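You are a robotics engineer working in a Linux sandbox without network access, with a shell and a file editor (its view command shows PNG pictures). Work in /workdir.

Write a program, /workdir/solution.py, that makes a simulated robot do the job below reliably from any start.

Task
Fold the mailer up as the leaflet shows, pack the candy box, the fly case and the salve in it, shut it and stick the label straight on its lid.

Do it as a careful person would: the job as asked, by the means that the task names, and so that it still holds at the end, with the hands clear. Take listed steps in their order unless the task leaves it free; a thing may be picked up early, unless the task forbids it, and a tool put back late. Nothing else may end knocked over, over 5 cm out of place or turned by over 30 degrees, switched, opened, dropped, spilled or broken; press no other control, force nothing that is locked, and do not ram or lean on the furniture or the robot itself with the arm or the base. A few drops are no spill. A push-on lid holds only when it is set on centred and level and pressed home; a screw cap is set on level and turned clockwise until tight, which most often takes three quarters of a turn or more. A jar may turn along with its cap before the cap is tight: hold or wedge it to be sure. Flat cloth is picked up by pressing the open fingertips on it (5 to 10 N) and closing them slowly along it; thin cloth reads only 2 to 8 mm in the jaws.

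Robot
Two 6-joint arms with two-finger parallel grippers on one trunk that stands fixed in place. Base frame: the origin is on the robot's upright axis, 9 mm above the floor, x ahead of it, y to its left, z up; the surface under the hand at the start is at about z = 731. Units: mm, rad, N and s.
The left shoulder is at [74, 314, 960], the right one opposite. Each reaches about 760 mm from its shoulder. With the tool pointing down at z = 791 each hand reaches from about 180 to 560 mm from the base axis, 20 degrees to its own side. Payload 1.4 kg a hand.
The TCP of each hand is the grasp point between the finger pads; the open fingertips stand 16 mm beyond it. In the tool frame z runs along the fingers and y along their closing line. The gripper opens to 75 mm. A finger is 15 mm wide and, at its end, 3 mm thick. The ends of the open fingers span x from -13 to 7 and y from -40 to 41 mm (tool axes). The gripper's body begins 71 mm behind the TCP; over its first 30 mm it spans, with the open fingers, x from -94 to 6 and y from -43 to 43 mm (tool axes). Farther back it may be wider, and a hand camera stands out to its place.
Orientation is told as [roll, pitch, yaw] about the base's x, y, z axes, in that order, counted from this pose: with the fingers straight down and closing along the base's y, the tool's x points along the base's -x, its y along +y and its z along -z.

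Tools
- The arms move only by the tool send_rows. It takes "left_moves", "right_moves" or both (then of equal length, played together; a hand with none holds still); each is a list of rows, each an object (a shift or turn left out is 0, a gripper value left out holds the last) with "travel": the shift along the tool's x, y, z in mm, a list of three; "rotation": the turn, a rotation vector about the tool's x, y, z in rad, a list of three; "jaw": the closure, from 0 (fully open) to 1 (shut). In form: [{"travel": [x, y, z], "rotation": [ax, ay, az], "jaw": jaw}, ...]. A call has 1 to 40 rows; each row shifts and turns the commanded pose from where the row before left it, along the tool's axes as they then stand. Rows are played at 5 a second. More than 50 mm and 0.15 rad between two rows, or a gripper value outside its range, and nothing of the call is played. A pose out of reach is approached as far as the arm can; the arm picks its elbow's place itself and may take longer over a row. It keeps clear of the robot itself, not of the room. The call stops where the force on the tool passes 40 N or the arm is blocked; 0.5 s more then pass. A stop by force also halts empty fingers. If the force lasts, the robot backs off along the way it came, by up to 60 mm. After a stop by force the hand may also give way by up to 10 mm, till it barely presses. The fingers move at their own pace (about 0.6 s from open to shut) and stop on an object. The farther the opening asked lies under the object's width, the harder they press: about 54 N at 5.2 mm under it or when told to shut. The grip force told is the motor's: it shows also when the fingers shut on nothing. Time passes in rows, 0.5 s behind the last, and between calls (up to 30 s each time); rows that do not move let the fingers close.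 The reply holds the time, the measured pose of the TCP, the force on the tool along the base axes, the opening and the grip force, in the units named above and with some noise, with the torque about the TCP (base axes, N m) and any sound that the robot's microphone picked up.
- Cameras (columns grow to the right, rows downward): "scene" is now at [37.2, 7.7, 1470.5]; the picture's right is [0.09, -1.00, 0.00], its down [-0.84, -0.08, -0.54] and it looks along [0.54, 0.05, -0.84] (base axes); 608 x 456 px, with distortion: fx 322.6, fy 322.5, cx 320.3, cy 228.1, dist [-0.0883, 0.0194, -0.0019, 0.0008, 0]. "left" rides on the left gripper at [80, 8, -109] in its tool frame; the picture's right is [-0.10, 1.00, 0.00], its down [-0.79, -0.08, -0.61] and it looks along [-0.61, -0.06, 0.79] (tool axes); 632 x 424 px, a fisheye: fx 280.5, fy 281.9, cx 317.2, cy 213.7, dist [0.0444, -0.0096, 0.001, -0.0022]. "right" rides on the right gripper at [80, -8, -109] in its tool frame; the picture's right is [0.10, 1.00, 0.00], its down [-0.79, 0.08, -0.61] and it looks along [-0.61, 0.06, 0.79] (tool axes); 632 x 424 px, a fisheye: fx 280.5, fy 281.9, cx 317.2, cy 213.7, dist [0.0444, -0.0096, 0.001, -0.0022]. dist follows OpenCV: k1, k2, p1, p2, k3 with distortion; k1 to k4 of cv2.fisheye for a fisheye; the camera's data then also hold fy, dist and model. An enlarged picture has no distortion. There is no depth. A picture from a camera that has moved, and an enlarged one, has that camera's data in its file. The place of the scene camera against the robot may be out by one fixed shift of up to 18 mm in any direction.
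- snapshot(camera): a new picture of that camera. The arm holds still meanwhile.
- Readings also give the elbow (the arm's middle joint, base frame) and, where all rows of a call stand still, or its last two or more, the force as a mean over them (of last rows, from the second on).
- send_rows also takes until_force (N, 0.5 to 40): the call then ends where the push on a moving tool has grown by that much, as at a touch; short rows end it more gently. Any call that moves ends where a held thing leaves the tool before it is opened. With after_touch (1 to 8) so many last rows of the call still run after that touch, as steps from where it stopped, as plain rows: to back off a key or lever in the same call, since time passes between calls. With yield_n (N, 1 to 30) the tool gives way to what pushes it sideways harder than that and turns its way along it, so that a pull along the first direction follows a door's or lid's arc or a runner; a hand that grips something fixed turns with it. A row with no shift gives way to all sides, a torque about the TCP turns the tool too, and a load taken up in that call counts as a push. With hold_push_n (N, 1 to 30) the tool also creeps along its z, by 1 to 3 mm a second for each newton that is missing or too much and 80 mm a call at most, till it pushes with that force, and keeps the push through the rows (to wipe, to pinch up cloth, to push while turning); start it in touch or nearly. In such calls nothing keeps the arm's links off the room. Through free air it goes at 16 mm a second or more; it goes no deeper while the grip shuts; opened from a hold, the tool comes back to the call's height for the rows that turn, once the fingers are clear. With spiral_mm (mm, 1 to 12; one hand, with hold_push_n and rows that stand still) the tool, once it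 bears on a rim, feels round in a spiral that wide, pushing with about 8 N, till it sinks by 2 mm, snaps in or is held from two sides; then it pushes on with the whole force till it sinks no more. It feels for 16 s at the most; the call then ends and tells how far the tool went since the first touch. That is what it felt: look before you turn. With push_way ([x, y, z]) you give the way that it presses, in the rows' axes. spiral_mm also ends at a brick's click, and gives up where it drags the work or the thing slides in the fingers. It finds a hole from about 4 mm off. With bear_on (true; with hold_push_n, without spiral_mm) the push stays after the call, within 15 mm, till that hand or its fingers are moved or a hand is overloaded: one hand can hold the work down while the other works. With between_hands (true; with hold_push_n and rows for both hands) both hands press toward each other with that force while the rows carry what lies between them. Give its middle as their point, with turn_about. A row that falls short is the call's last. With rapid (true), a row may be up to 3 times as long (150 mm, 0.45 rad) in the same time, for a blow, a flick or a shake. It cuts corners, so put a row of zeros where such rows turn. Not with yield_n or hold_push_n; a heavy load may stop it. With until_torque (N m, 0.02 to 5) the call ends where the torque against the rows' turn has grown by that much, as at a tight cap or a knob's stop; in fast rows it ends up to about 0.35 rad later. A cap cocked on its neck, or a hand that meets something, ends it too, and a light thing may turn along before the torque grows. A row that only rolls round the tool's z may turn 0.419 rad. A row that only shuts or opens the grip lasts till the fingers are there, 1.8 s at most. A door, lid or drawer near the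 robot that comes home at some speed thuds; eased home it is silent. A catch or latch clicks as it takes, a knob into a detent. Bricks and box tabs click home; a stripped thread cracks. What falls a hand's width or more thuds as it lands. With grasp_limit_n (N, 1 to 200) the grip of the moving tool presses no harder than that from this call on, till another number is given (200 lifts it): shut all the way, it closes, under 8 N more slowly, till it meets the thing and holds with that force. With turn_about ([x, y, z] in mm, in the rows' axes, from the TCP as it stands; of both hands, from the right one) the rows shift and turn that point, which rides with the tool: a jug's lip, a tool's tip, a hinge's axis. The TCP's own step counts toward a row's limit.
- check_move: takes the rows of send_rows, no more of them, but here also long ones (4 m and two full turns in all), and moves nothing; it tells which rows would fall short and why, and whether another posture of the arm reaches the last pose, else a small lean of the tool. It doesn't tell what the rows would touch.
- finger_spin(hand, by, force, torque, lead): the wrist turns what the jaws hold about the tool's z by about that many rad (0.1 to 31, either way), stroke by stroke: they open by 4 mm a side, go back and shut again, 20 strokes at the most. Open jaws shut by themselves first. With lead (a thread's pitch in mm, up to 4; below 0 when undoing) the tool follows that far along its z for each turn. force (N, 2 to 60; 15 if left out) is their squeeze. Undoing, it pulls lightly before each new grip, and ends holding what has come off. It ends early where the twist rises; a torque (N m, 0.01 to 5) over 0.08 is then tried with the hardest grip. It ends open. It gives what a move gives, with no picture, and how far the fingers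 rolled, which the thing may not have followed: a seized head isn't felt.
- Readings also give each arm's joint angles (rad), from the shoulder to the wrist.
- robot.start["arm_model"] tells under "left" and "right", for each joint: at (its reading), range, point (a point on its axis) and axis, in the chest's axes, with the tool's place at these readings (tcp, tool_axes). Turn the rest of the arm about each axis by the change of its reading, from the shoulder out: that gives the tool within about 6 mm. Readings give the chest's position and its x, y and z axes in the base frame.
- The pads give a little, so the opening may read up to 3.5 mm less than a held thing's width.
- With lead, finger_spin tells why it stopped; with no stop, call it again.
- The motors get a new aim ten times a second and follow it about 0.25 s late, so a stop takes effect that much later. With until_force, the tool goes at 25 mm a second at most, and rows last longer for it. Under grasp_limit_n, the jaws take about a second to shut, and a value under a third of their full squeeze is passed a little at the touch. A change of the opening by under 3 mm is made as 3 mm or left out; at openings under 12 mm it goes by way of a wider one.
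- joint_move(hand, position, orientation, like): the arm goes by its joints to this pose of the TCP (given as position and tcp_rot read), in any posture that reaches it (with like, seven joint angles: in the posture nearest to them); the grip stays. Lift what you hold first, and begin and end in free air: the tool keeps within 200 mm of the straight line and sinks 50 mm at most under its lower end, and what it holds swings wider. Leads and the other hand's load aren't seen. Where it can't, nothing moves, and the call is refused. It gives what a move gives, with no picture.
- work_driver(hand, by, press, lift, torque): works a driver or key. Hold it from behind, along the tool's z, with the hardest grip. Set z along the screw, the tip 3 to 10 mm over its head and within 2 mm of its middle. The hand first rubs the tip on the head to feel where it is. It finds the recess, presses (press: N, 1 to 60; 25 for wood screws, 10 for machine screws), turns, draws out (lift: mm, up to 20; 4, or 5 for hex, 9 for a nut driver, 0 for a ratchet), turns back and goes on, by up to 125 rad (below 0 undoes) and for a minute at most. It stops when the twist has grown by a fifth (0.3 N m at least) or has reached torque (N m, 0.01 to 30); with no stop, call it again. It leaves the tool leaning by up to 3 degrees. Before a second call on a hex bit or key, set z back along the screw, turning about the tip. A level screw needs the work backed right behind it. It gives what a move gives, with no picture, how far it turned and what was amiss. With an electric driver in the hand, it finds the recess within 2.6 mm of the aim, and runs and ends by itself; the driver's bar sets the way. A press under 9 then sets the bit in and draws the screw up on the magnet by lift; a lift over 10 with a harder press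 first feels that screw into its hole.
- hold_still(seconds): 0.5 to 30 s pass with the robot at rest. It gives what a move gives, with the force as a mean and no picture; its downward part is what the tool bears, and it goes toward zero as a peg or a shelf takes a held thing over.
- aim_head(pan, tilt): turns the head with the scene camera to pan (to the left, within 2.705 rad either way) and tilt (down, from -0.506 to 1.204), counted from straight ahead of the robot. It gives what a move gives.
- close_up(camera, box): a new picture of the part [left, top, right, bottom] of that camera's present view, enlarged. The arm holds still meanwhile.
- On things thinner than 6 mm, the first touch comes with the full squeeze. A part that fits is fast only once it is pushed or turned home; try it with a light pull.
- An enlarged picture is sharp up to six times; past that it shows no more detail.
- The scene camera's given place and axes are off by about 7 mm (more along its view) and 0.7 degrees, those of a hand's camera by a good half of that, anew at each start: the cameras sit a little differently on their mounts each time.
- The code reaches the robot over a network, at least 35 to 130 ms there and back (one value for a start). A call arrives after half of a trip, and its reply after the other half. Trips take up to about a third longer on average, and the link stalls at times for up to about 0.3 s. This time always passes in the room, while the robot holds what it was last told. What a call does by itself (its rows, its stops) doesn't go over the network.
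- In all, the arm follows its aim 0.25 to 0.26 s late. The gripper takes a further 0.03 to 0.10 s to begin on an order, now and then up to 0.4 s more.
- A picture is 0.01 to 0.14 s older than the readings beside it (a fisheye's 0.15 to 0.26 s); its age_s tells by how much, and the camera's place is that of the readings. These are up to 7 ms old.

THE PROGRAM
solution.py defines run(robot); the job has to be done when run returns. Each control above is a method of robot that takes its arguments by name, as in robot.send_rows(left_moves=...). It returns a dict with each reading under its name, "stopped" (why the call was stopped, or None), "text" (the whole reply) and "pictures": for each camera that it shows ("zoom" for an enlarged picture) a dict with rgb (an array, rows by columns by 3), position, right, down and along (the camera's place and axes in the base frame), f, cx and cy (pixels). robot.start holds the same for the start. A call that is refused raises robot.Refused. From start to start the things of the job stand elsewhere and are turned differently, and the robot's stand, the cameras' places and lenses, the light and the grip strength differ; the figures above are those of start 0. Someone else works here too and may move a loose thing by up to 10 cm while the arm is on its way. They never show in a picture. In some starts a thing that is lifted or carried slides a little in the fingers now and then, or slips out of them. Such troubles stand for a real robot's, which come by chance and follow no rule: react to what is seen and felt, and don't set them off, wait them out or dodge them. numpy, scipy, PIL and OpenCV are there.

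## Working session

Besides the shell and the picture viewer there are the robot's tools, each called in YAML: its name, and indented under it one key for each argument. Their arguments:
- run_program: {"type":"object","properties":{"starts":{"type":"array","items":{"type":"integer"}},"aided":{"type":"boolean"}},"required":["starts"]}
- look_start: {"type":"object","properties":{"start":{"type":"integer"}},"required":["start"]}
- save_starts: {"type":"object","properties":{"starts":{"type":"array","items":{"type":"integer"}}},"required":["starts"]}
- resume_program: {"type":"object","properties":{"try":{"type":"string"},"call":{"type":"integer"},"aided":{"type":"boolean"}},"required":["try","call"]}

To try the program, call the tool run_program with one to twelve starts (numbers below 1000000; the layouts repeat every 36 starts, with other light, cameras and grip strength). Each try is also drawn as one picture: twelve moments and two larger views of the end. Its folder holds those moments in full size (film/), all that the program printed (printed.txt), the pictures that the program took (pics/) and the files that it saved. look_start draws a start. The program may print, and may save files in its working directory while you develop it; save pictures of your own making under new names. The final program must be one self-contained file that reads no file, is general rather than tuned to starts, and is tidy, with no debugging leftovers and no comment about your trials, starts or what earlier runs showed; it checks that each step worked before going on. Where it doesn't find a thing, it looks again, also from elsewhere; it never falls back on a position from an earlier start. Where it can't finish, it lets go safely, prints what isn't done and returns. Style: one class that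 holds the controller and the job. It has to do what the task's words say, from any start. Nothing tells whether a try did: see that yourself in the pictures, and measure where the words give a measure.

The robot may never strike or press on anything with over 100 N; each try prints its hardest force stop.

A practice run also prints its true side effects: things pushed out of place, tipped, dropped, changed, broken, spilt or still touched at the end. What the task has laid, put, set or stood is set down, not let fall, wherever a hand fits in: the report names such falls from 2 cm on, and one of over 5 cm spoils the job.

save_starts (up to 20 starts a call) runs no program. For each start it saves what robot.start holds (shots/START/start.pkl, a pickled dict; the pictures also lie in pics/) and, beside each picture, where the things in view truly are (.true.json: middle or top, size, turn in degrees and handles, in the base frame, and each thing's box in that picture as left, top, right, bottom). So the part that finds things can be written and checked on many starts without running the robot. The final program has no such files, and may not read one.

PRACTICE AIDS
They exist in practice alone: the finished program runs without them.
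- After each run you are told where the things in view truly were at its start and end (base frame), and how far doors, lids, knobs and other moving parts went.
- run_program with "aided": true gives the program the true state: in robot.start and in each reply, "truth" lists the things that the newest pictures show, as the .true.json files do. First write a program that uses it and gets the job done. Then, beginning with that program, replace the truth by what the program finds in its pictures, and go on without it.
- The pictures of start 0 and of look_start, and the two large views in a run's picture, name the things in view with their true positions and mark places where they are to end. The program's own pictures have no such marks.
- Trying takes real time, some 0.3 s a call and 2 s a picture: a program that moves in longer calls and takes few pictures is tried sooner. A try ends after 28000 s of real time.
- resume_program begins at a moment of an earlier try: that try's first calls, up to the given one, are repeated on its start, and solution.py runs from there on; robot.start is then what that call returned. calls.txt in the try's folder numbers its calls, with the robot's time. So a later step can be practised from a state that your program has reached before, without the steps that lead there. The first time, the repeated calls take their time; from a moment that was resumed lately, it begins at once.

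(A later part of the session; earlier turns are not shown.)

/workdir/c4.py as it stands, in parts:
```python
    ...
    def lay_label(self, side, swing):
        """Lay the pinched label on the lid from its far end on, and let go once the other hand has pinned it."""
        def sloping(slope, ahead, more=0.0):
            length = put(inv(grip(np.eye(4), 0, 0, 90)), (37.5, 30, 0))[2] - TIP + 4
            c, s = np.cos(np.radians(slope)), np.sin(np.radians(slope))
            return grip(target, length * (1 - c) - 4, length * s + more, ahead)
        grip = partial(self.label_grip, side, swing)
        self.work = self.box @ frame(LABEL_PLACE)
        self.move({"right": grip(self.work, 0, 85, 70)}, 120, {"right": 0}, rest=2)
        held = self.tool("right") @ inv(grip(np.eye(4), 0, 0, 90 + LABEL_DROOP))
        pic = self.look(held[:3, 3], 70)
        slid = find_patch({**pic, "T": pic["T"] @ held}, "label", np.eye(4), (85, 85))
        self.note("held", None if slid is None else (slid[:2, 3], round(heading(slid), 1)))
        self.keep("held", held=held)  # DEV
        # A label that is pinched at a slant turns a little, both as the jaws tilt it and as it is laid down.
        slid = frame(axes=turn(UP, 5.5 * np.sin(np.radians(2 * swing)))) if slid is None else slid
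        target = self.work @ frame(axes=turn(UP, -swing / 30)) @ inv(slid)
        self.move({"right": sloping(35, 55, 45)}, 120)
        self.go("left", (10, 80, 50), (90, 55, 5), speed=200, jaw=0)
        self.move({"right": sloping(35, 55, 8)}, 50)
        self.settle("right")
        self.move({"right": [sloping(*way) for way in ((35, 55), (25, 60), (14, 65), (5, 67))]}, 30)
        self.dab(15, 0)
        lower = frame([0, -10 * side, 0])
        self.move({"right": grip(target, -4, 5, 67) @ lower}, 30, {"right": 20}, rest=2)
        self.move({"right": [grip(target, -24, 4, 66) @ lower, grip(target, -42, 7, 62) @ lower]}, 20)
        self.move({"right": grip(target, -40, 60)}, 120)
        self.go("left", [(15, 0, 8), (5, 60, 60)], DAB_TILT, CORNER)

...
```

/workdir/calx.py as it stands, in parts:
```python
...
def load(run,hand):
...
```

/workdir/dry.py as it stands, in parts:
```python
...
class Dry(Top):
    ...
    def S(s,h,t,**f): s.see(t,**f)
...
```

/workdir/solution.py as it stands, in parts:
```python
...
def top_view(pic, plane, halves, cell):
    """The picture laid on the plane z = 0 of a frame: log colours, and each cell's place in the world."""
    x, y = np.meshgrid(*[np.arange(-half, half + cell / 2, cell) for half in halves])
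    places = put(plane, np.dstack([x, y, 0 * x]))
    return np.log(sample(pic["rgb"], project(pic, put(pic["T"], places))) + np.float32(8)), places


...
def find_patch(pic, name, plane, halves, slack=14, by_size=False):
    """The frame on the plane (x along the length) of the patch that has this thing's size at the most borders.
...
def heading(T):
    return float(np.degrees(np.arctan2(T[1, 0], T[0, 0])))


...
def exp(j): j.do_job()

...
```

```bash
cd /workdir && grep -n "def label_grip" -A22 c4.py; grep -n "LABEL_DROOP" *.py | grep -v solution; python3 - <<'E'
import pickle,sys,numpy as np,cv2
sys.path.insert(0,'/workdir')
import solution as S
d=pickle.load(open('/workdir/runs/123_start1390/v_866_held.pkl','rb'))
pic,held=d['pic'],d['held']
p={**pic,'T':pic['T']@held}
for slack in (14,18,22,26,30):
    s=S.find_patch(p,'label',np.eye(4),(85,85),slack)
    print(slack, None if s is None else (s[:2,3].round(1), round(S.heading(s),1)))
v,pl=S.top_view(p,np.eye(4),(85,85),0.5)
cv2.imwrite('a.png',cv2.resize(np.clip(np.exp(v)[...,::-1],0,255).astype(np.uint8),None,fx=2,fy=2))
E
```

```text
342:    def label_grip(side, swing, label, forth=0.0, up=0.0, ahead=55):
343-        """The right hand's pinch on the near end of a label: its camera to one side, its fingers swung to the left."""
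344-        spot = frame((-22 - swing / 11, -swing / 6, 0), turn(UP, swing))
345-        return label @ spot @ frame([forth, 0, up], lean(90 * side, 0, ahead)) @ frame([2, 0, -TIP])
346-
347-    def plan_label(self):
348-        """The side and swing of a pinch that the wrist can make at both ends, and the mailer's turn that it needs."""
349-        def ease(side, swing, angle):
350-            grip = partial(self.label_grip, side, swing)
351-            lid = self.box @ frame(axes=turn(UP, angle - 3)) @ frame(LABEL_PLACE)
352-            peel = [grip(self.feeder, *place) for place in ((-33, 7), (0, 6), (20, 85))]
353-            room = min(12, *(self.room("right", pose) for pose in [*peel, grip(lid, 6, 35)]))
354-            path = [grip(self.feeder, -30, 70), *peel, grip(lid, 0, 85, 70)]
355-            in_reach = room > -15 and self.reaches("right", [frame([-5, 0, -8]) @ pose for pose in path])
356-            if room > 0 and not in_reach and not angle: self.note('not in reach', side, swing, round(room))
357-            return room + 15 * in_reach + side / 2 - swing / 8 - angle / 3
358-        return max(product((1, -1), range(0, 76, 15), (0, 10, 20, 30)), key=lambda choice: ease(*choice))
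359-
360-    def turn_box(self, angle):
361-        """Turn the shut mailer with a fingertip on each side."""
362-        self.work = self.box @ frame(60 * UP)
363-        tracks = {h: np.array([turn(UP, t * angle * SIDE[h]) @ (0, 80, 0) for t in (0, 0.1, 0.5, 1)]) for h in HANDS}
364-        self.rub(tracks, dict.fromkeys(HANDS, SLIDE_TILTS[0]))
c1.py:33:LABEL_DROOP = 5
c4.py:396:        held = self.tool("right") @ inv(grip(np.eye(4), 0, 0, 90 + LABEL_DROOP))Traceback (most recent call last):
  File "<stdin>", line 8, in <module>
  File "/workdir/solution.py", line 534, in find_patch
    view, places = top_view(pic, plane, halves, cell)
                   ~~~~~~~~^^^^^^^^^^^^^^^^^^^^^^^^^^
  File "/workdir/solution.py", line 521, in top_view
    return np.log(sample(pic["rgb"], project(pic, put(pic["T"], places))) + np.float32(8)), places
                         ~~~^^^^^^^
KeyError: 'rgb'
```

View /workdir/a.png

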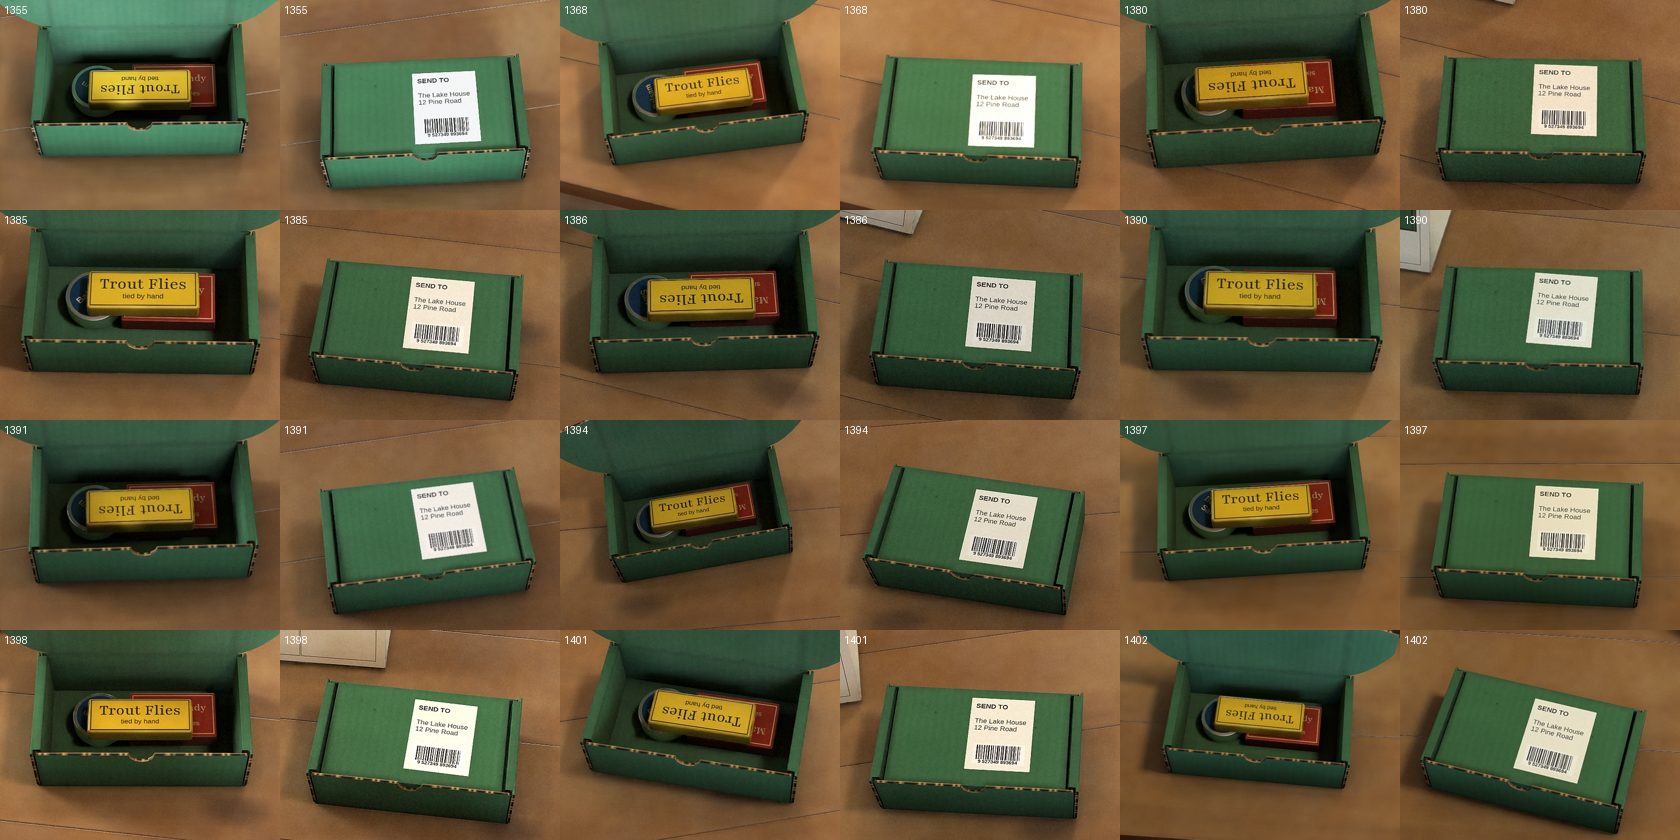

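```bash
cd /workdir && cat > t3.py <<'E'
import pickle,sys,numpy as np,cv2,glob
sys.path.insert(0,'/workdir')
import solution as S
def load(f):
    d=pickle.load(open(f,'rb'))
    pic,held=d['pic'],d['held']
    pic['rgb']=cv2.imread(f.replace('.pkl','.png'))[...,::-1].copy()
    return {**pic,'T':pic['T']@held}
if __name__=='__main__':
    p=load('/workdir/runs/123_start1390/v_866_held.pkl')
    for slack in (14,18,22,26,30):
        s=S.find_patch(p,'label',np.eye(4),(85,85),slack)
        print(slack, None if s is None else (s[:2,3].round(1), round(S.heading(s),1)))
    ims=[]
    for f in sorted(glob.glob('runs/123_*/v_*_held.pkl')):
        p=load(f)
        v,pl=S.top_view(p,np.eye(4),(85,85),0.5)
        im=np.clip(np.exp(v)[...,::-1],0,255).astype(np.uint8).copy()
        cv2.putText(im,f.split('/')[1],(5,15),0,0.5,(255,255,255))
        ims.append(im)
    cv2.imwrite('a.png',np.vstack([np.hstack(ims[i:i+4]) for i in (0,4,8)]))
E
python3 t3.py
```

```text
14 None
18 (array([16. ,  8.5]), 8.1)
22 (array([16. ,  8.5]), 8.2)
26 (array([16. ,  8.5]), 8.2)
30 (array([16. ,  8.5]), 8.2)
```

View /workdir/a.png

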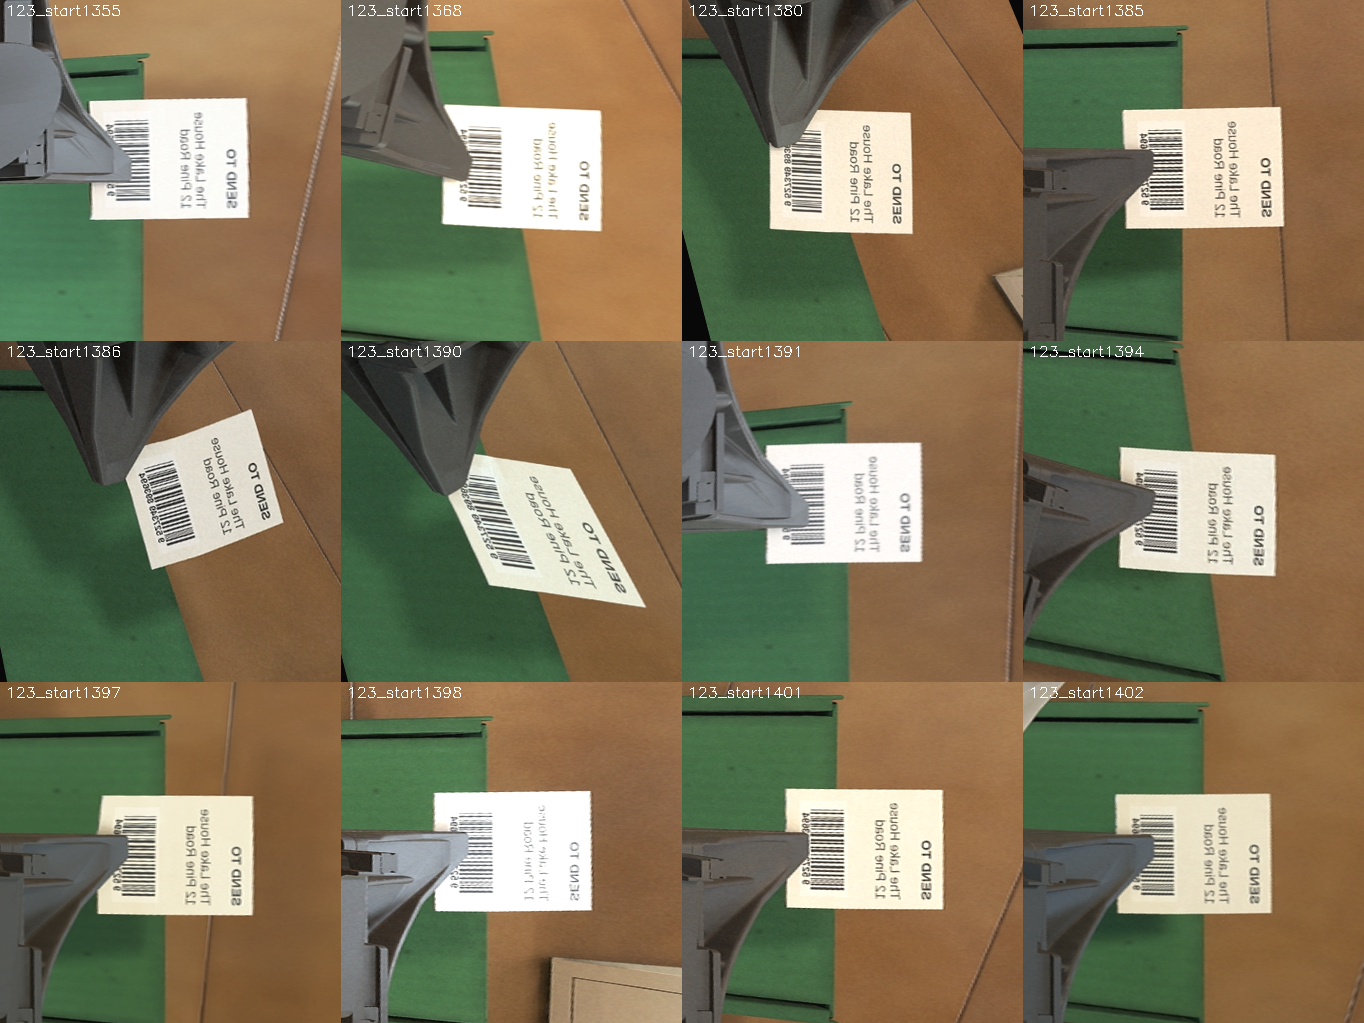

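```bash
cd /workdir && sed -i 's/turn(UP, 5.5 \* np.sin(np.radians(2 \* swing)))/turn(UP, 3 * np.sin(np.radians(2 * swing)))/' c4.py && python3 mk.py final && python3 lint.py; mkdir -p old/v124 && cp solution.py base.py card.py vis.py track.py things.py c1.py c2.py c3.py c4.py old/v124/; md5sum solution.py; wc solution.py; diff old/v115/solution.py solution.py; grep -n -E "truth|open\(|pickle|DEV|self\.note|self\.keep" solution.py
```

```text
unused def run
unused def __init__
undefined set()
unused const []
long [] blank3 0 ['print(', 'print(']
3046d804f4aded2faa00746b0dba3837  solution.py
  1934  13273 100640 solution.py
721c721
<         self.clicks = 0
---
>         self.clicks = self.misses = 0
1075c1075,1076
<                 out += [E[:3, 3], rotvec(E) * 200]
---
>                 # The model is poor for a nearly straight elbow, so such a view's place counts for less.
>                 out += [E[:3, 3] * np.interp(q[2], [0.67, 1.3], [0.1, 1]), rotvec(E) * 200]
1083c1084
<         return fit.fun[34:].std() < 2 and apart(before, self.box) < 4
---
>         return fit.fun[34:].std() < 1.6 and apart(before, self.box) < 4
1157c1158
<     def achieve(self, panel, least, expected, step, *arguments, tries=5):
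---
>     def achieve(self, panel, least, expected, step, *arguments):
1158a1160
>         self.misses = 0
1160c1162
<             if not tries:
---
>             if self.misses == 5:
1162d1163
<             tries -= 1
1163a1165
>             self.misses += 1
1186a1189,1190
>         # The edge may slip off, so no two goes are alike: the finger aims so many mm lower and pushes so many N harder.
>         more = (2, 3, 1, 2.5, 0)[self.misses]
1188c1192
<             self.hold(OTHER[hand])
---
>             self.hold(OTHER[hand], 17 + 2 * more)
1190c1194
<             self.press(OTHER[hand], 0, 0, (60, 40, 5))
---
>             self.press(OTHER[hand], 0, 0, (60, 40, 5), 20 + more)
1195,1198c1199,1202
<             self.go(hand, (-25, edge + 3.5, -0.5), tip=FLAT_END, speed=20, push=(0, 0, -1))
<             self.go(hand, (-25, edge, -0.5), tip=FLAT_END, speed=6, push=(0, -7, 0))
<             path = [(-25, *polar(hinge, a, length, 2)) for a in angles]
<             push = [(0, *np.subtract(polar(0, a, -6.5, -min(2.5, a / 6)), (0, 1.5))) for a in angles]
---
>             self.go(hand, (-25, edge + 3.5, -0.5 - more), tip=FLAT_END, speed=20, push=(0, 0, -1))
>             self.go(hand, (-25, edge, -0.5 - more), tip=FLAT_END, speed=6, push=(0, -7 - more, 0))
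>             path = [(-25, *polar(hinge, a, length, 2)) - more * UP for a in angles]
>             push = [(0, *np.subtract(polar(0, a, -6.5 - more, -min(2.5, a / 6)), (0, 1.5))) for a in angles]
1843c1847
<         slid = frame(axes=turn(UP, 5.5 * np.sin(np.radians(2 * swing)))) if slid is None else slid
---
>         slid = frame(axes=turn(UP, 3 * np.sin(np.radians(2 * swing)))) if slid is None else slid
```

run_program:
  starts: [1463,1440,1441,1442,1443,1444,1445,1446,1447,1448,1449,1462]

```text
start 1463: the program ran to its end; ended at 1414 s after 831 calls; force stops 0; side effects: none; picture: runs/124_start1463/film.png
truly, at the start (base frame, mm): mailer middle [459.0, -22.0, 747.0], turned -72.0 degrees; candy box middle [525.0, 254.0, 754.0], turned 19.0 degrees; mailer inside top [463.0, -21.0, 748.0], turned -72.0 degrees; fly case middle [348.0, 304.0, 754.0], turned 93.0 degrees; salve middle [494.0, 386.0, 754.0], turned 110.0 degrees; label middle [599.0, -354.0, 820.0], turned -39.0 degrees; mailer front wall middle [383.0, -47.0, 747.0], turned to 0.0 degrees (shut 90.0, open 0.0); mailer right front ear middle [419.0, -154.0, 747.0], turned to -0.0 degrees (shut 90.0, open 0.0); mailer left front ear middle [349.0, 60.0, 747.0], turned to -0.0 degrees (shut 90.0, open 0.0); mailer right outer wall middle [497.0, -139.0, 747.0], turned to -0.0 degrees (shut 90.0, open 0.0); mailer left outer wall middle [421.0, 94.0, 747.0], turned to -0.0 degrees (shut 90.0, open 0.0); mailer right wall top middle [507.0, -169.0, 747.0], turned to -0.0 degrees (shut 90.0, open 0.0); mailer left wall top middle [411.0, 125.0, 747.0], turned to -0.0 degrees (shut 90.0, open 0.0); mailer right inner wall middle [517.0, -199.0, 747.0], turned to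 -0.0 degrees (shut 90.0, open 0.0); mailer left inner wall middle [401.0, 155.0, 747.0], turned to -0.0 degrees (shut 90.0, open 0.0); mailer back wall middle [536.0, 3.0, 747.0], turned to -0.0 degrees (shut 90.0, open 0.0)
truly, at the end (base frame, mm): mailer middle [446.0, 47.0, 747.0], turned -77.0 degrees; label middle [453.0, 25.0, 804.0], turned -77.0 degrees; mailer left wall top middle [426.0, 135.0, 805.0], turned to 85.4 degrees (shut 90.0, open 0.0); mailer left front ear middle [397.0, 128.0, 775.0], turned to 89.5 degrees (shut 90.0, open 0.0); mailer left outer wall middle [425.0, 138.0, 776.0], turned to 89.5 degrees (shut 90.0, open 0.0); mailer left inner wall middle [427.0, 132.0, 777.0], turned to 93.9 degrees (shut 90.0, open 0.0); mailer left lid wing middle [429.0, 126.0, 781.0], turned to 94.5 degrees (shut 90.0, open 0.0); label feeder middle [627.0, -318.0, 783.0], turned -39.0 degrees; mailer leaflet middle [665.0, 448.0, 878.0], turned -76.0 degrees; mailer lid middle [447.0, 48.0, 802.0], turned to 91.5 degrees (shut 90.0, open 0.0); mailer front wall middle [396.0, 36.0, 775.0], turned to 89.3 degrees (shut 90.0, open 0.0); mailer tuck flap middle [399.0, 36.0, 775.0], turned to 88.0 degrees (shut 90.0, open 0.0); mailer right front ear middle [438.0, -47.0, 775.0], turned to 89.5 degrees (shut 90.0, open 0.0)
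truly, parts that move: mailer front wall turns from 90 (shut) to 0 (open) degrees: 0 at the start, 0 to 145.5 on the way, 89.3 at the end; mailer right front ear turns from 90 (shut) to 0 (open) degrees: -0 at the start, -25.4 to 162.5 on the way, 89.5 at the end; mailer left front ear turns from 90 (shut) to 0 (open) degrees: -0 at the start, -25.4 to 172 on the way, 89.5 at the end; mailer right outer wall turns from 90 (shut) to 0 (open) degrees: -0 at the start, -0 to 90.5 on the way, 89.5 at the end; mailer left outer wall turns from 90 (shut) to 0 (open) degrees: -0 at the start, -0 to 90.5 on the way, 89.5 at the end; mailer right wall top turns from 90 (shut) to 0 (open) degrees: -0 at the start, -0.7 to 93.3 on the way, 86.9 at the end; mailer left wall top turns from 90 (shut) to 0 (open) degrees: -0 at the start, -1.3 to 92.9 on the way, 85.4 at the end; mailer right inner wall turns from 90 (shut) to 0 (open) degrees: -0 at the start, -0 to 139 on the way, 92.4 at the end
The mailer is folded, packed, shut and labelled.

start 1440: the program ran to its end; ended at 1368 s after 820 calls; force stops 0; side effects: none; picture: runs/124_start1440/film.png
truly, at the start (base frame, mm): mailer middle [456.0, 27.0, 742.0], turned -88.0 degrees; candy box middle [550.0, 343.0, 749.0], turned -52.0 degrees; mailer inside top [460.0, 27.0, 743.0], turned -88.0 degrees; fly case middle [601.0, 231.0, 749.0], turned 12.0 degrees; salve middle [554.0, 446.0, 749.0], turned 72.0 degrees; label middle [427.0, -286.0, 816.0], turned -68.0 degrees; mailer right front ear middle [381.0, -88.0, 742.0], turned to -0.0 degrees (shut 90.0, open 0.0); mailer front wall middle [376.0, 24.0, 742.0], turned to 0.0 degrees (shut 90.0, open 0.0); mailer right outer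 wall middle [461.0, -95.0, 742.0], turned to -0.0 degrees (shut 90.0, open 0.0); mailer left front ear middle [373.0, 136.0, 742.0], turned to -0.0 degrees (shut 90.0, open 0.0); mailer right wall top middle [462.0, -128.0, 742.0], turned to -0.0 degrees (shut 90.0, open 0.0); mailer right inner wall middle [463.0, -159.0, 742.0], turned to -0.0 degrees (shut 90.0, open 0.0); mailer left outer wall middle [451.0, 150.0, 742.0], turned to -0.0 degrees (shut 90.0, open 0.0); mailer right back ear middle [539.0, -82.0, 742.0], turned to 0.0 degrees (shut 90.0, open 0.0); label feeder middle [470.0, -269.0, 778.0], turned -68.0 degrees; mailer back wall middle [537.0, 30.0, 742.0], turned to -0.0 degrees (shut 90.0, open 0.0)
truly, at the end (base frame, mm): mailer middle [436.0, 73.0, 742.0], turned -89.0 degrees; label middle [437.0, 51.0, 799.0], turned -88.0 degrees; label feeder middle [470.0, -269.0, 778.0], turned -68.0 degrees; mailer left wall top middle [434.0, 163.0, 800.0], turned to 80.9 degrees (shut 90.0, open 0.0); mailer left front ear middle [405.0, 163.0, 770.0], turned to 89.4 degrees (shut 90.0, open 0.0); mailer left outer wall middle [434.0, 167.0, 771.0], turned to 89.6 degrees (shut 90.0, open 0.0); mailer left inner wall middle [434.0, 160.0, 773.0], turned to 98.3 degrees (shut 90.0, open 0.0); mailer left lid wing middle [435.0, 154.0, 777.0], turned to 93.1 degrees (shut 90.0, open 0.0); mailer front wall middle [384.0, 72.0, 771.0], turned to 89.3 degrees (shut 90.0, open 0.0); mailer tuck flap middle [387.0, 72.0, 770.0], turned to 88.1 degrees (shut 90.0, open 0.0); mailer lid middle [436.0, 73.0, 798.0], turned to 91.5 degrees (shut 90.0, open 0.0)
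truly, parts that move: mailer right front ear turns from 90 (shut) to 0 (open) degrees: -0 at the start, -36.8 to 161.8 on the way, 89.4 at the end; mailer front wall turns from 90 (shut) to 0 (open) degrees: 0 at the start, 0 to 149.1 on the way, 89.3 at the end; mailer right outer wall turns from 90 (shut) to 0 (open) degrees: -0 at the start, -0 to 90.5 on the way, 89.5 at the end; mailer left front ear turns from 90 (shut) to 0 (open) degrees: -0 at the start, -36.8 to 155.3 on the way, 89.4 at the end; mailer right wall top turns from 90 (shut) to 0 (open) degrees: -0 at the start, -1 to 93.7 on the way, 87.1 at the end; mailer right inner wall turns from 90 (shut) to 0 (open) degrees: -0 at the start, -0 to 136.6 on the way, 92.2 at the end; mailer left outer wall turns from 90 (shut) to 0 (open) degrees: -0 at the start, -0 to 90.5 on the way, 89.6 at the end; mailer right back ear turns from 90 (shut) to 0 (open) degrees: 0 at the start, -33.5 to 154.9 on the way, 89.5 at the end
The mailer is folded, packed, shut and labelled.

start 1441: the program ran to its end; ended at 1422 s after 846 calls; force stops 0; side effects: none; picture: runs/124_start1441/film.png
truly, at the start (base frame, mm): mailer middle [334.0, -14.0, 745.0], turned -82.0 degrees; candy box middle [303.0, 291.0, 752.0], turned 119.0 degrees; mailer inside top [338.0, -13.0, 747.0], turned -82.0 degrees; fly case middle [405.0, 400.0, 752.0], turned 48.0 degrees; salve middle [405.0, 266.0, 752.0], turned -130.0 degrees; label middle [383.0, -327.0, 819.0], turned -67.0 degrees; mailer front wall middle [255.0, -25.0, 745.0], turned to 0.0 degrees (shut 90.0, open 0.0); mailer left inner wall middle [307.0, 170.0, 745.0], turned to -0.0 degrees (shut 90.0, open 0.0); mailer right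 front ear middle [272.0, -137.0, 745.0], turned to -0.0 degrees (shut 90.0, open 0.0); mailer left wall top middle [312.0, 139.0, 745.0], turned to -0.0 degrees (shut 90.0, open 0.0); mailer left back ear middle [396.0, 109.0, 745.0], turned to 0.0 degrees (shut 90.0, open 0.0); mailer right outer wall middle [352.0, -135.0, 745.0], turned to -0.0 degrees (shut 90.0, open 0.0); mailer left outer wall middle [317.0, 107.0, 745.0], turned to -0.0 degrees (shut 90.0, open 0.0); mailer left front ear middle [240.0, 86.0, 745.0], turned to -0.0 degrees (shut 90.0, open 0.0); mailer back wall middle [414.0, -2.0, 745.0], turned to -0.0 degrees (shut 90.0, open 0.0); mailer right wall top middle [356.0, -167.0, 745.0], turned to -0.0 degrees (shut 90.0, open 0.0)
truly, at the end (base frame, mm): mailer middle [440.0, 50.0, 745.0], turned -88.0 degrees; label middle [445.0, 26.0, 803.0], turned -88.0 degrees; label feeder middle [425.0, -309.0, 781.0], turned -67.0 degrees; mailer leaflet middle [575.0, 409.0, 876.0], turned -84.0 degrees; mailer left wall top middle [437.0, 140.0, 804.0], turned to 81.9 degrees (shut 90.0, open 0.0); mailer left front ear middle [408.0, 139.0, 773.0], turned to 89.4 degrees (shut 90.0, open 0.0); mailer left outer wall middle [437.0, 143.0, 775.0], turned to 89.6 degrees (shut 90.0, open 0.0); mailer left inner wall middle [438.0, 136.0, 776.0], turned to 97.3 degrees (shut 90.0, open 0.0); mailer left lid wing middle [439.0, 130.0, 780.0], turned to 95.5 degrees (shut 90.0, open 0.0); mailer front wall middle [388.0, 48.0, 774.0], turned to 89.3 degrees (shut 90.0, open 0.0); mailer tuck flap middle [391.0, 48.0, 773.0], turned to 88.0 degrees (shut 90.0, open 0.0); mailer lid middle [441.0, 50.0, 801.0], turned to 91.5 degrees (shut 90.0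, open 0.0)
truly, parts that move: mailer front wall turns from 90 (shut) to 0 (open) degrees: 0 at the start, 0 to 146.9 on the way, 89.3 at the end; mailer left inner wall turns from 90 (shut) to 0 (open) degrees: -0 at the start, -0 to 137 on the way, 97.3 at the end; mailer right front ear turns from 90 (shut) to 0 (open) degrees: -0 at the start, -27.9 to 164.6 on the way, 89.4 at the end; mailer left wall top turns from 90 (shut) to 0 (open) degrees: -0 at the start, -0.3 to 94.1 on the way, 81.9 at the end; mailer left back ear turns from 90 (shut) to 0 (open) degrees: 0 at the start, -21.5 to 168.8 on the way, 89.5 at the end; mailer right outer wall turns from 90 (shut) to 0 (open) degrees: -0 at the start, -0 to 90.5 on the way, 89.5 at the end; mailer left outer wall turns from 90 (shut) to 0 (open) degrees: -0 at the start, -0.1 to 90.5 on the way, 89.6 at the end; mailer left front ear turns from 90 (shut) to 0 (open) degrees: -0 at the start, -27.9 to 152.6 on the way, 89.4 at the end
The mailer is folded, packed, shut and labelled.

start 1442: the program ran to its end; ended at 1359 s after 854 calls; force stops 0; side effects: none; picture: runs/124_start1442/film.png
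truly, at the start (base frame, mm): mailer middle [307.0, 38.0, 744.0], turned -93.0 degrees; candy box middle [430.0, 409.0, 751.0], turned -62.0 degrees; mailer inside top [311.0, 38.0, 746.0], turned -93.0 degrees; fly case middle [444.0, 262.0, 751.0], turned -171.0 degrees; salve middle [282.0, 352.0, 751.0], turned -90.0 degrees; label middle [338.0, -286.0, 818.0], turned -66.0 degrees; mailer right front ear middle [223.0, -70.0, 744.0], turned to -0.0 degrees (shut 90.0, open 0.0); mailer front wall middle [227.0, 42.0, 744.0], turned to 0.0 degrees (shut 90.0, open 0.0); mailer right outer wall middle [302.0, -84.0, 744.0], turned to -0.0 degrees (shut 90.0, open 0.0); mailer right wall top middle [301.0, -116.0, 744.0], turned to -0.0 degrees (shut 90.0, open 0.0); mailer right back ear middle [381.0, -78.0, 744.0], turned to 0.0 degrees (shut 90.0, open 0.0); mailer back wall middle [388.0, 35.0, 744.0], turned to -0.0 degrees (shut 90.0, open 0.0); mailer right inner wall middle [299.0, -148.0, 744.0], turned to -0.0 degrees (shut 90.0, open 0.0); mailer left inner wall middle [316.0, 224.0, 744.0], turned to -0.0 degrees (shut 90.0, open 0.0); mailer left front ear middle [233.0, 154.0, 744.0], turned to -0.0 degrees (shut 90.0, open 0.0); mailer left wall top middle [314.0, 193.0, 744.0], turned to -0.0 degrees (shut 90.0, open 0.0)
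truly, at the end (base frame, mm): mailer middle [415.0, 86.0, 744.0], turned -93.0 degrees; label middle [414.0, 61.0, 802.0], turned -92.0 degrees; label feeder middle [380.0, -267.0, 780.0], turned -66.0 degrees; mailer left wall top middle [419.0, 176.0, 803.0], turned to 81.6 degrees (shut 90.0, open 0.0); mailer left front ear middle [390.0, 177.0, 772.0], turned to 89.4 degrees (shut 90.0, open 0.0); mailer left outer wall middle [420.0, 179.0, 773.0], turned to 89.6 degrees (shut 90.0, open 0.0); mailer left inner wall middle [419.0, 172.0, 775.0], turned to 97.6 degrees (shut 90.0, open 0.0); mailer left lid wing middle [420.0, 165.0, 779.0], turned to 95.8 degrees (shut 90.0, open 0.0); mailer leaflet middle [593.0, 483.0, 875.0], turned -82.0 degrees; mailer front wall middle [363.0, 88.0, 773.0], turned to 89.3 degrees (shut 90.0, open 0.0); mailer tuck flap middle [366.0, 88.0, 772.0], turned to 88.1 degrees (shut 90.0, open 0.0); mailer lid middle [415.0, 86.0, 800.0], turned to 91.5 degrees (shut 90.0, open 0.0); mailer back wall middle [466.0, 83.0, 773.0], turned to 91.2 degrees (shut 90.0, open 0.0)
truly, parts that move: mailer right front ear turns from 90 (shut) to 0 (open) degrees: -0 at the start, -48.7 to 162 on the way, 89.4 at the end; mailer front wall turns from 90 (shut) to 0 (open) degrees: 0 at the start, 0 to 152.2 on the way, 89.3 at the end; mailer right outer wall turns from 90 (shut) to 0 (open) degrees: -0 at the start, -0 to 90.5 on the way, 89.5 at the end; mailer right wall top turns from 90 (shut) to 0 (open) degrees: -0 at the start, -0.9 to 94.6 on the way, 87.1 at the end; mailer right back ear turns from 90 (shut) to 0 (open) degrees: 0 at the start, -33.4 to 165.8 on the way, 89.5 at the end; mailer back wall turns from 90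 (shut) to 0 (open) degrees: -0 at the start, -0.1 to 149.6 on the way, 91.2 at the end; mailer right inner wall turns from 90 (shut) to 0 (open) degrees: -0 at the start, -0.5 to 133.4 on the way, 92.2 at the end; mailer left inner wall turns from 90 (shut) to 0 (open) degrees: -0 at the start, -0 to 135.5 on the way, 97.6 at the end
The mailer is folded, packed, shut and labelled.

start 1443: the program ran to its end; ended at 1324 s after 827 calls; force stops 0; side effects: none; picture: runs/124_start1443/film.png
truly, at the start (base frame, mm): mailer middle [372.0, 61.0, 735.0], turned -98.0 degrees; candy box middle [373.0, 482.0, 742.0], turned 21.0 degrees; mailer inside top [376.0, 61.0, 736.0], turned -98.0 degrees; fly case middle [251.0, 395.0, 742.0], turned -74.0 degrees; salve middle [270.0, 281.0, 742.0], turned -98.0 degrees; label middle [517.0, -245.0, 809.0], turned -83.0 degrees; mailer front wall middle [293.0, 72.0, 735.0], turned to 0.0 degrees (shut 90.0, open 0.0); mailer right front ear middle [278.0, -39.0, 735.0], turned to -0.0 degrees (shut 90.0, open 0.0); mailer right outer wall middle [355.0, -60.0, 735.0], turned to -0.0 degrees (shut 90.0, open 0.0); mailer right wall top middle [350.0, -92.0, 735.0], turned to -0.0 degrees (shut 90.0, open 0.0); mailer left front ear middle [309.0, 184.0, 735.0], turned to -0.0 degrees (shut 90.0, open 0.0); mailer right inner wall middle [346.0, -123.0, 735.0], turned to -0.0 degrees (shut 90.0, open 0.0); mailer back wall middle [452.0, 50.0, 735.0], turned to -0.0 degrees (shut 90.0, open 0.0); mailer right back ear middle [434.0, -61.0, 735.0], turned to 0.0 degrees (shut 90.0, open 0.0); mailer left outer wall middle [389.0, 182.0, 735.0], turned to -0.0 degrees (shut 90.0, open 0.0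); mailer left wall top middle [394.0, 215.0, 735.0], turned to -0.0 degrees (shut 90.0, open 0.0)
truly, at the end (base frame, mm): mailer middle [426.0, 40.0, 735.0], turned -87.0 degrees; label middle [428.0, 19.0, 792.0], turned -87.0 degrees; mailer leaflet middle [554.0, 493.0, 866.0], turned -82.0 degrees; mailer left wall top middle [422.0, 130.0, 793.0], turned to 81.5 degrees (shut 90.0, open 0.0); mailer left front ear middle [393.0, 129.0, 763.0], turned to 89.4 degrees (shut 90.0, open 0.0); mailer left outer wall middle [422.0, 133.0, 764.0], turned to 89.6 degrees (shut 90.0, open 0.0); mailer left inner wall middle [422.0, 126.0, 766.0], turned to 97.7 degrees (shut 90.0, open 0.0); mailer left lid wing middle [424.0, 119.0, 770.0], turned to 97.6 degrees (shut 90.0, open 0.0); label feeder middle [562.0, -239.0, 771.0], turned -83.0 degrees
truly, parts that move: mailer front wall turns from 90 (shut) to 0 (open) degrees: 0 at the start, 0 to 150.9 on the way, 89.3 at the end; mailer right front ear turns from 90 (shut) to 0 (open) degrees: -0 at the start, -44.3 to 161.1 on the way, 89.4 at the end; mailer right outer wall turns from 90 (shut) to 0 (open) degrees: -0 at the start, -0 to 90.5 on the way, 89.5 at the end; mailer right wall top turns from 90 (shut) to 0 (open) degrees: -0 at the start, -1.2 to 94 on the way, 87.1 at the end; mailer left front ear turns from 90 (shut) to 0 (open) degrees: -0 at the start, -44.3 to 155.6 on the way, 89.4 at the end; mailer right inner wall turns from 90 (shut) to 0 (open) degrees: -0 at the start, -0.1 to 135.3 on the way, 92.1 at the end; mailer back wall turns from 90 (shut) to 0 (open) degrees: -0 at the start, -0.1 to 149.3 on the way, 91.2 at the end; mailer right back ear turns from 90 (shut) to 0 (open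) degrees: 0 at the start, -32 to 151 on the way, 89.5 at the end
The mailer is folded, packed, shut and labelled.

start 1444: the program ran to its end; ended at 1346 s after 837 calls; force stops 1, the hardest at 40 N; side effects: none; picture: runs/124_start1444/film.png
truly, at the start (base frame, mm): mailer middle [414.0, 31.0, 750.0], turned -102.0 degrees; candy box middle [531.0, 331.0, 757.0], turned 128.0 degrees; mailer inside top [418.0, 30.0, 751.0], turned -102.0 degrees; fly case middle [339.0, 345.0, 757.0], turned -138.0 degrees; salve middle [321.0, 243.0, 757.0], turned 101.0 degrees; label middle [468.0, -218.0, 823.0], turned -122.0 degrees; mailer left inner wall middle [452.0, 214.0, 750.0], turned to -0.0 degrees (shut 90.0, open 0.0); mailer left front ear middle [359.0, 157.0, 750.0], turned to -0.0 degrees (shut 90.0, open 0.0); mailer left wall top middle [445.0, 183.0, 750.0], turned to -0.0 degrees (shut 90.0, open 0.0); mailer left outer wall middle [439.0, 151.0, 750.0], turned to -0.0 degrees (shut 90.0, open 0.0); label feeder middle [506.0, -242.0, 786.0], turned -122.0 degrees; mailer left back ear middle [514.0, 125.0, 750.0], turned to 0.0 degrees (shut 90.0, open 0.0); mailer front wall middle [336.0, 47.0, 750.0], turned to 0.0 degrees (shut 90.0, open 0.0); mailer right inner wall middle [377.0, -152.0, 750.0], turned to -0.0 degrees (shut 90.0, open 0.0); mailer leaflet middle [691.0, 355.0, 881.0], turned -96.0 degrees; mailer right wall top middle [383.0, -121.0, 750.0], turned to -0.0 degrees (shut 90.0, open 0.0)
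truly, at the end (base frame, mm): mailer middle [425.0, 70.0, 750.0], turned -89.0 degrees; label middle [427.0, 49.0, 807.0], turned -89.0 degrees; mailer left wall top middle [423.0, 160.0, 808.0], turned to 83.2 degrees (shut 90.0, open 0.0); mailer left front ear middle [394.0, 159.0, 778.0], turned to 89.4 degrees (shut 90.0, open 0.0); mailer left outer wall middle [423.0, 163.0, 779.0], turned to 89.6 degrees (shut 90.0, open 0.0); mailer left inner wall middle [423.0, 156.0, 780.0], turned to 96.0 degrees (shut 90.0, open 0.0); label feeder middle [506.0, -242.0, 786.0], turned -122.0 degrees; mailer left lid wing middle [424.0, 150.0, 784.0], turned to 94.5 degrees (shut 90.0, open 0.0); mailer front wall middle [374.0, 68.0, 778.0], turned to 89.3 degrees (shut 90.0, open 0.0); mailer tuck flap middle [377.0, 68.0, 778.0], turned to 88.1 degrees (shut 90.0, open 0.0); mailer lid middle [426.0, 70.0, 805.0], turned to 91.5 degrees (shut 90.0, open 0.0)
truly, parts that move: mailer left inner wall turns from 90 (shut) to 0 (open) degrees: -0 at the start, -0 to 135.9 on the way, 96 at the end; mailer left front ear turns from 90 (shut) to 0 (open) degrees: -0 at the start, -28.4 to 153.3 on the way, 89.4 at the end; mailer left wall top turns from 90 (shut) to 0 (open) degrees: -0 at the start, -0.8 to 92.8 on the way, 83.2 at the end; mailer left outer wall turns from 90 (shut) to 0 (open) degrees: -0 at the start, -0 to 90.5 on the way, 89.6 at the end; mailer left back ear turns from 90 (shut) to 0 (open) degrees: 0 at the start, -20 to 167.6 on the way, 89.5 at the end; mailer front wall turns from 90 (shut) to 0 (open) degrees: 0 at the start, 0 to 147.1 on the way, 89.3 at the end; mailer right inner wall turns from 90 (shut) to 0 (open) degrees: -0 at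 the start, -0 to 133.3 on the way, 92.7 at the end; mailer right wall top turns from 90 (shut) to 0 (open) degrees: -0 at the start, -0.7 to 93.3 on the way, 86.5 at the end
The mailer is folded, packed, shut and labelled.

start 1445: the program ran to its end; ended at 1368 s after 841 calls; force stops 0; side effects: none; picture: runs/124_start1445/film.png
truly, at the start (base frame, mm): mailer middle [421.0, 7.0, 748.0], turned 82.0 degrees; candy box middle [473.0, 353.0, 755.0], turned 178.0 degrees; mailer inside top [417.0, 8.0, 750.0], turned 82.0 degrees; fly case middle [376.0, 476.0, 755.0], turned 159.0 degrees; salve middle [400.0, 273.0, 755.0], turned -21.0 degrees; label middle [475.0, -306.0, 822.0], turned -59.0 degrees; mailer right back ear middle [357.0, 129.0, 748.0], turned to 0.0 degrees (shut 90.0, open 0.0); mailer right lid wing middle [276.0, 131.0, 748.0], turned to 0.0 degrees (shut 90.0, open 0.0); mailer right inner wall middle [446.0, 192.0, 748.0], turned to -0.0 degrees (shut 90.0, open 0.0); mailer right wall top middle [442.0, 161.0, 748.0], turned to -0.0 degrees (shut 90.0, open 0.0); mailer right outer wall middle [437.0, 129.0, 748.0], turned to -0.0 degrees (shut 90.0, open 0.0); mailer back wall middle [341.0, 18.0, 748.0], turned to -0.0 degrees (shut 90.0, open 0.0); mailer lid middle [263.0, 29.0, 748.0], turned to -0.0 degrees (shut 90.0, open 0.0); mailer right front ear middle [514.0, 108.0, 748.0], turned to -0.0 degrees (shut 90.0, open 0.0); label feeder middle [514.0, -282.0, 784.0], turned -59.0 degrees; mailer tuck flap middle [188.0, 39.0, 748.0], turned to -0.0 degrees (shut 90.0, open 0.0)
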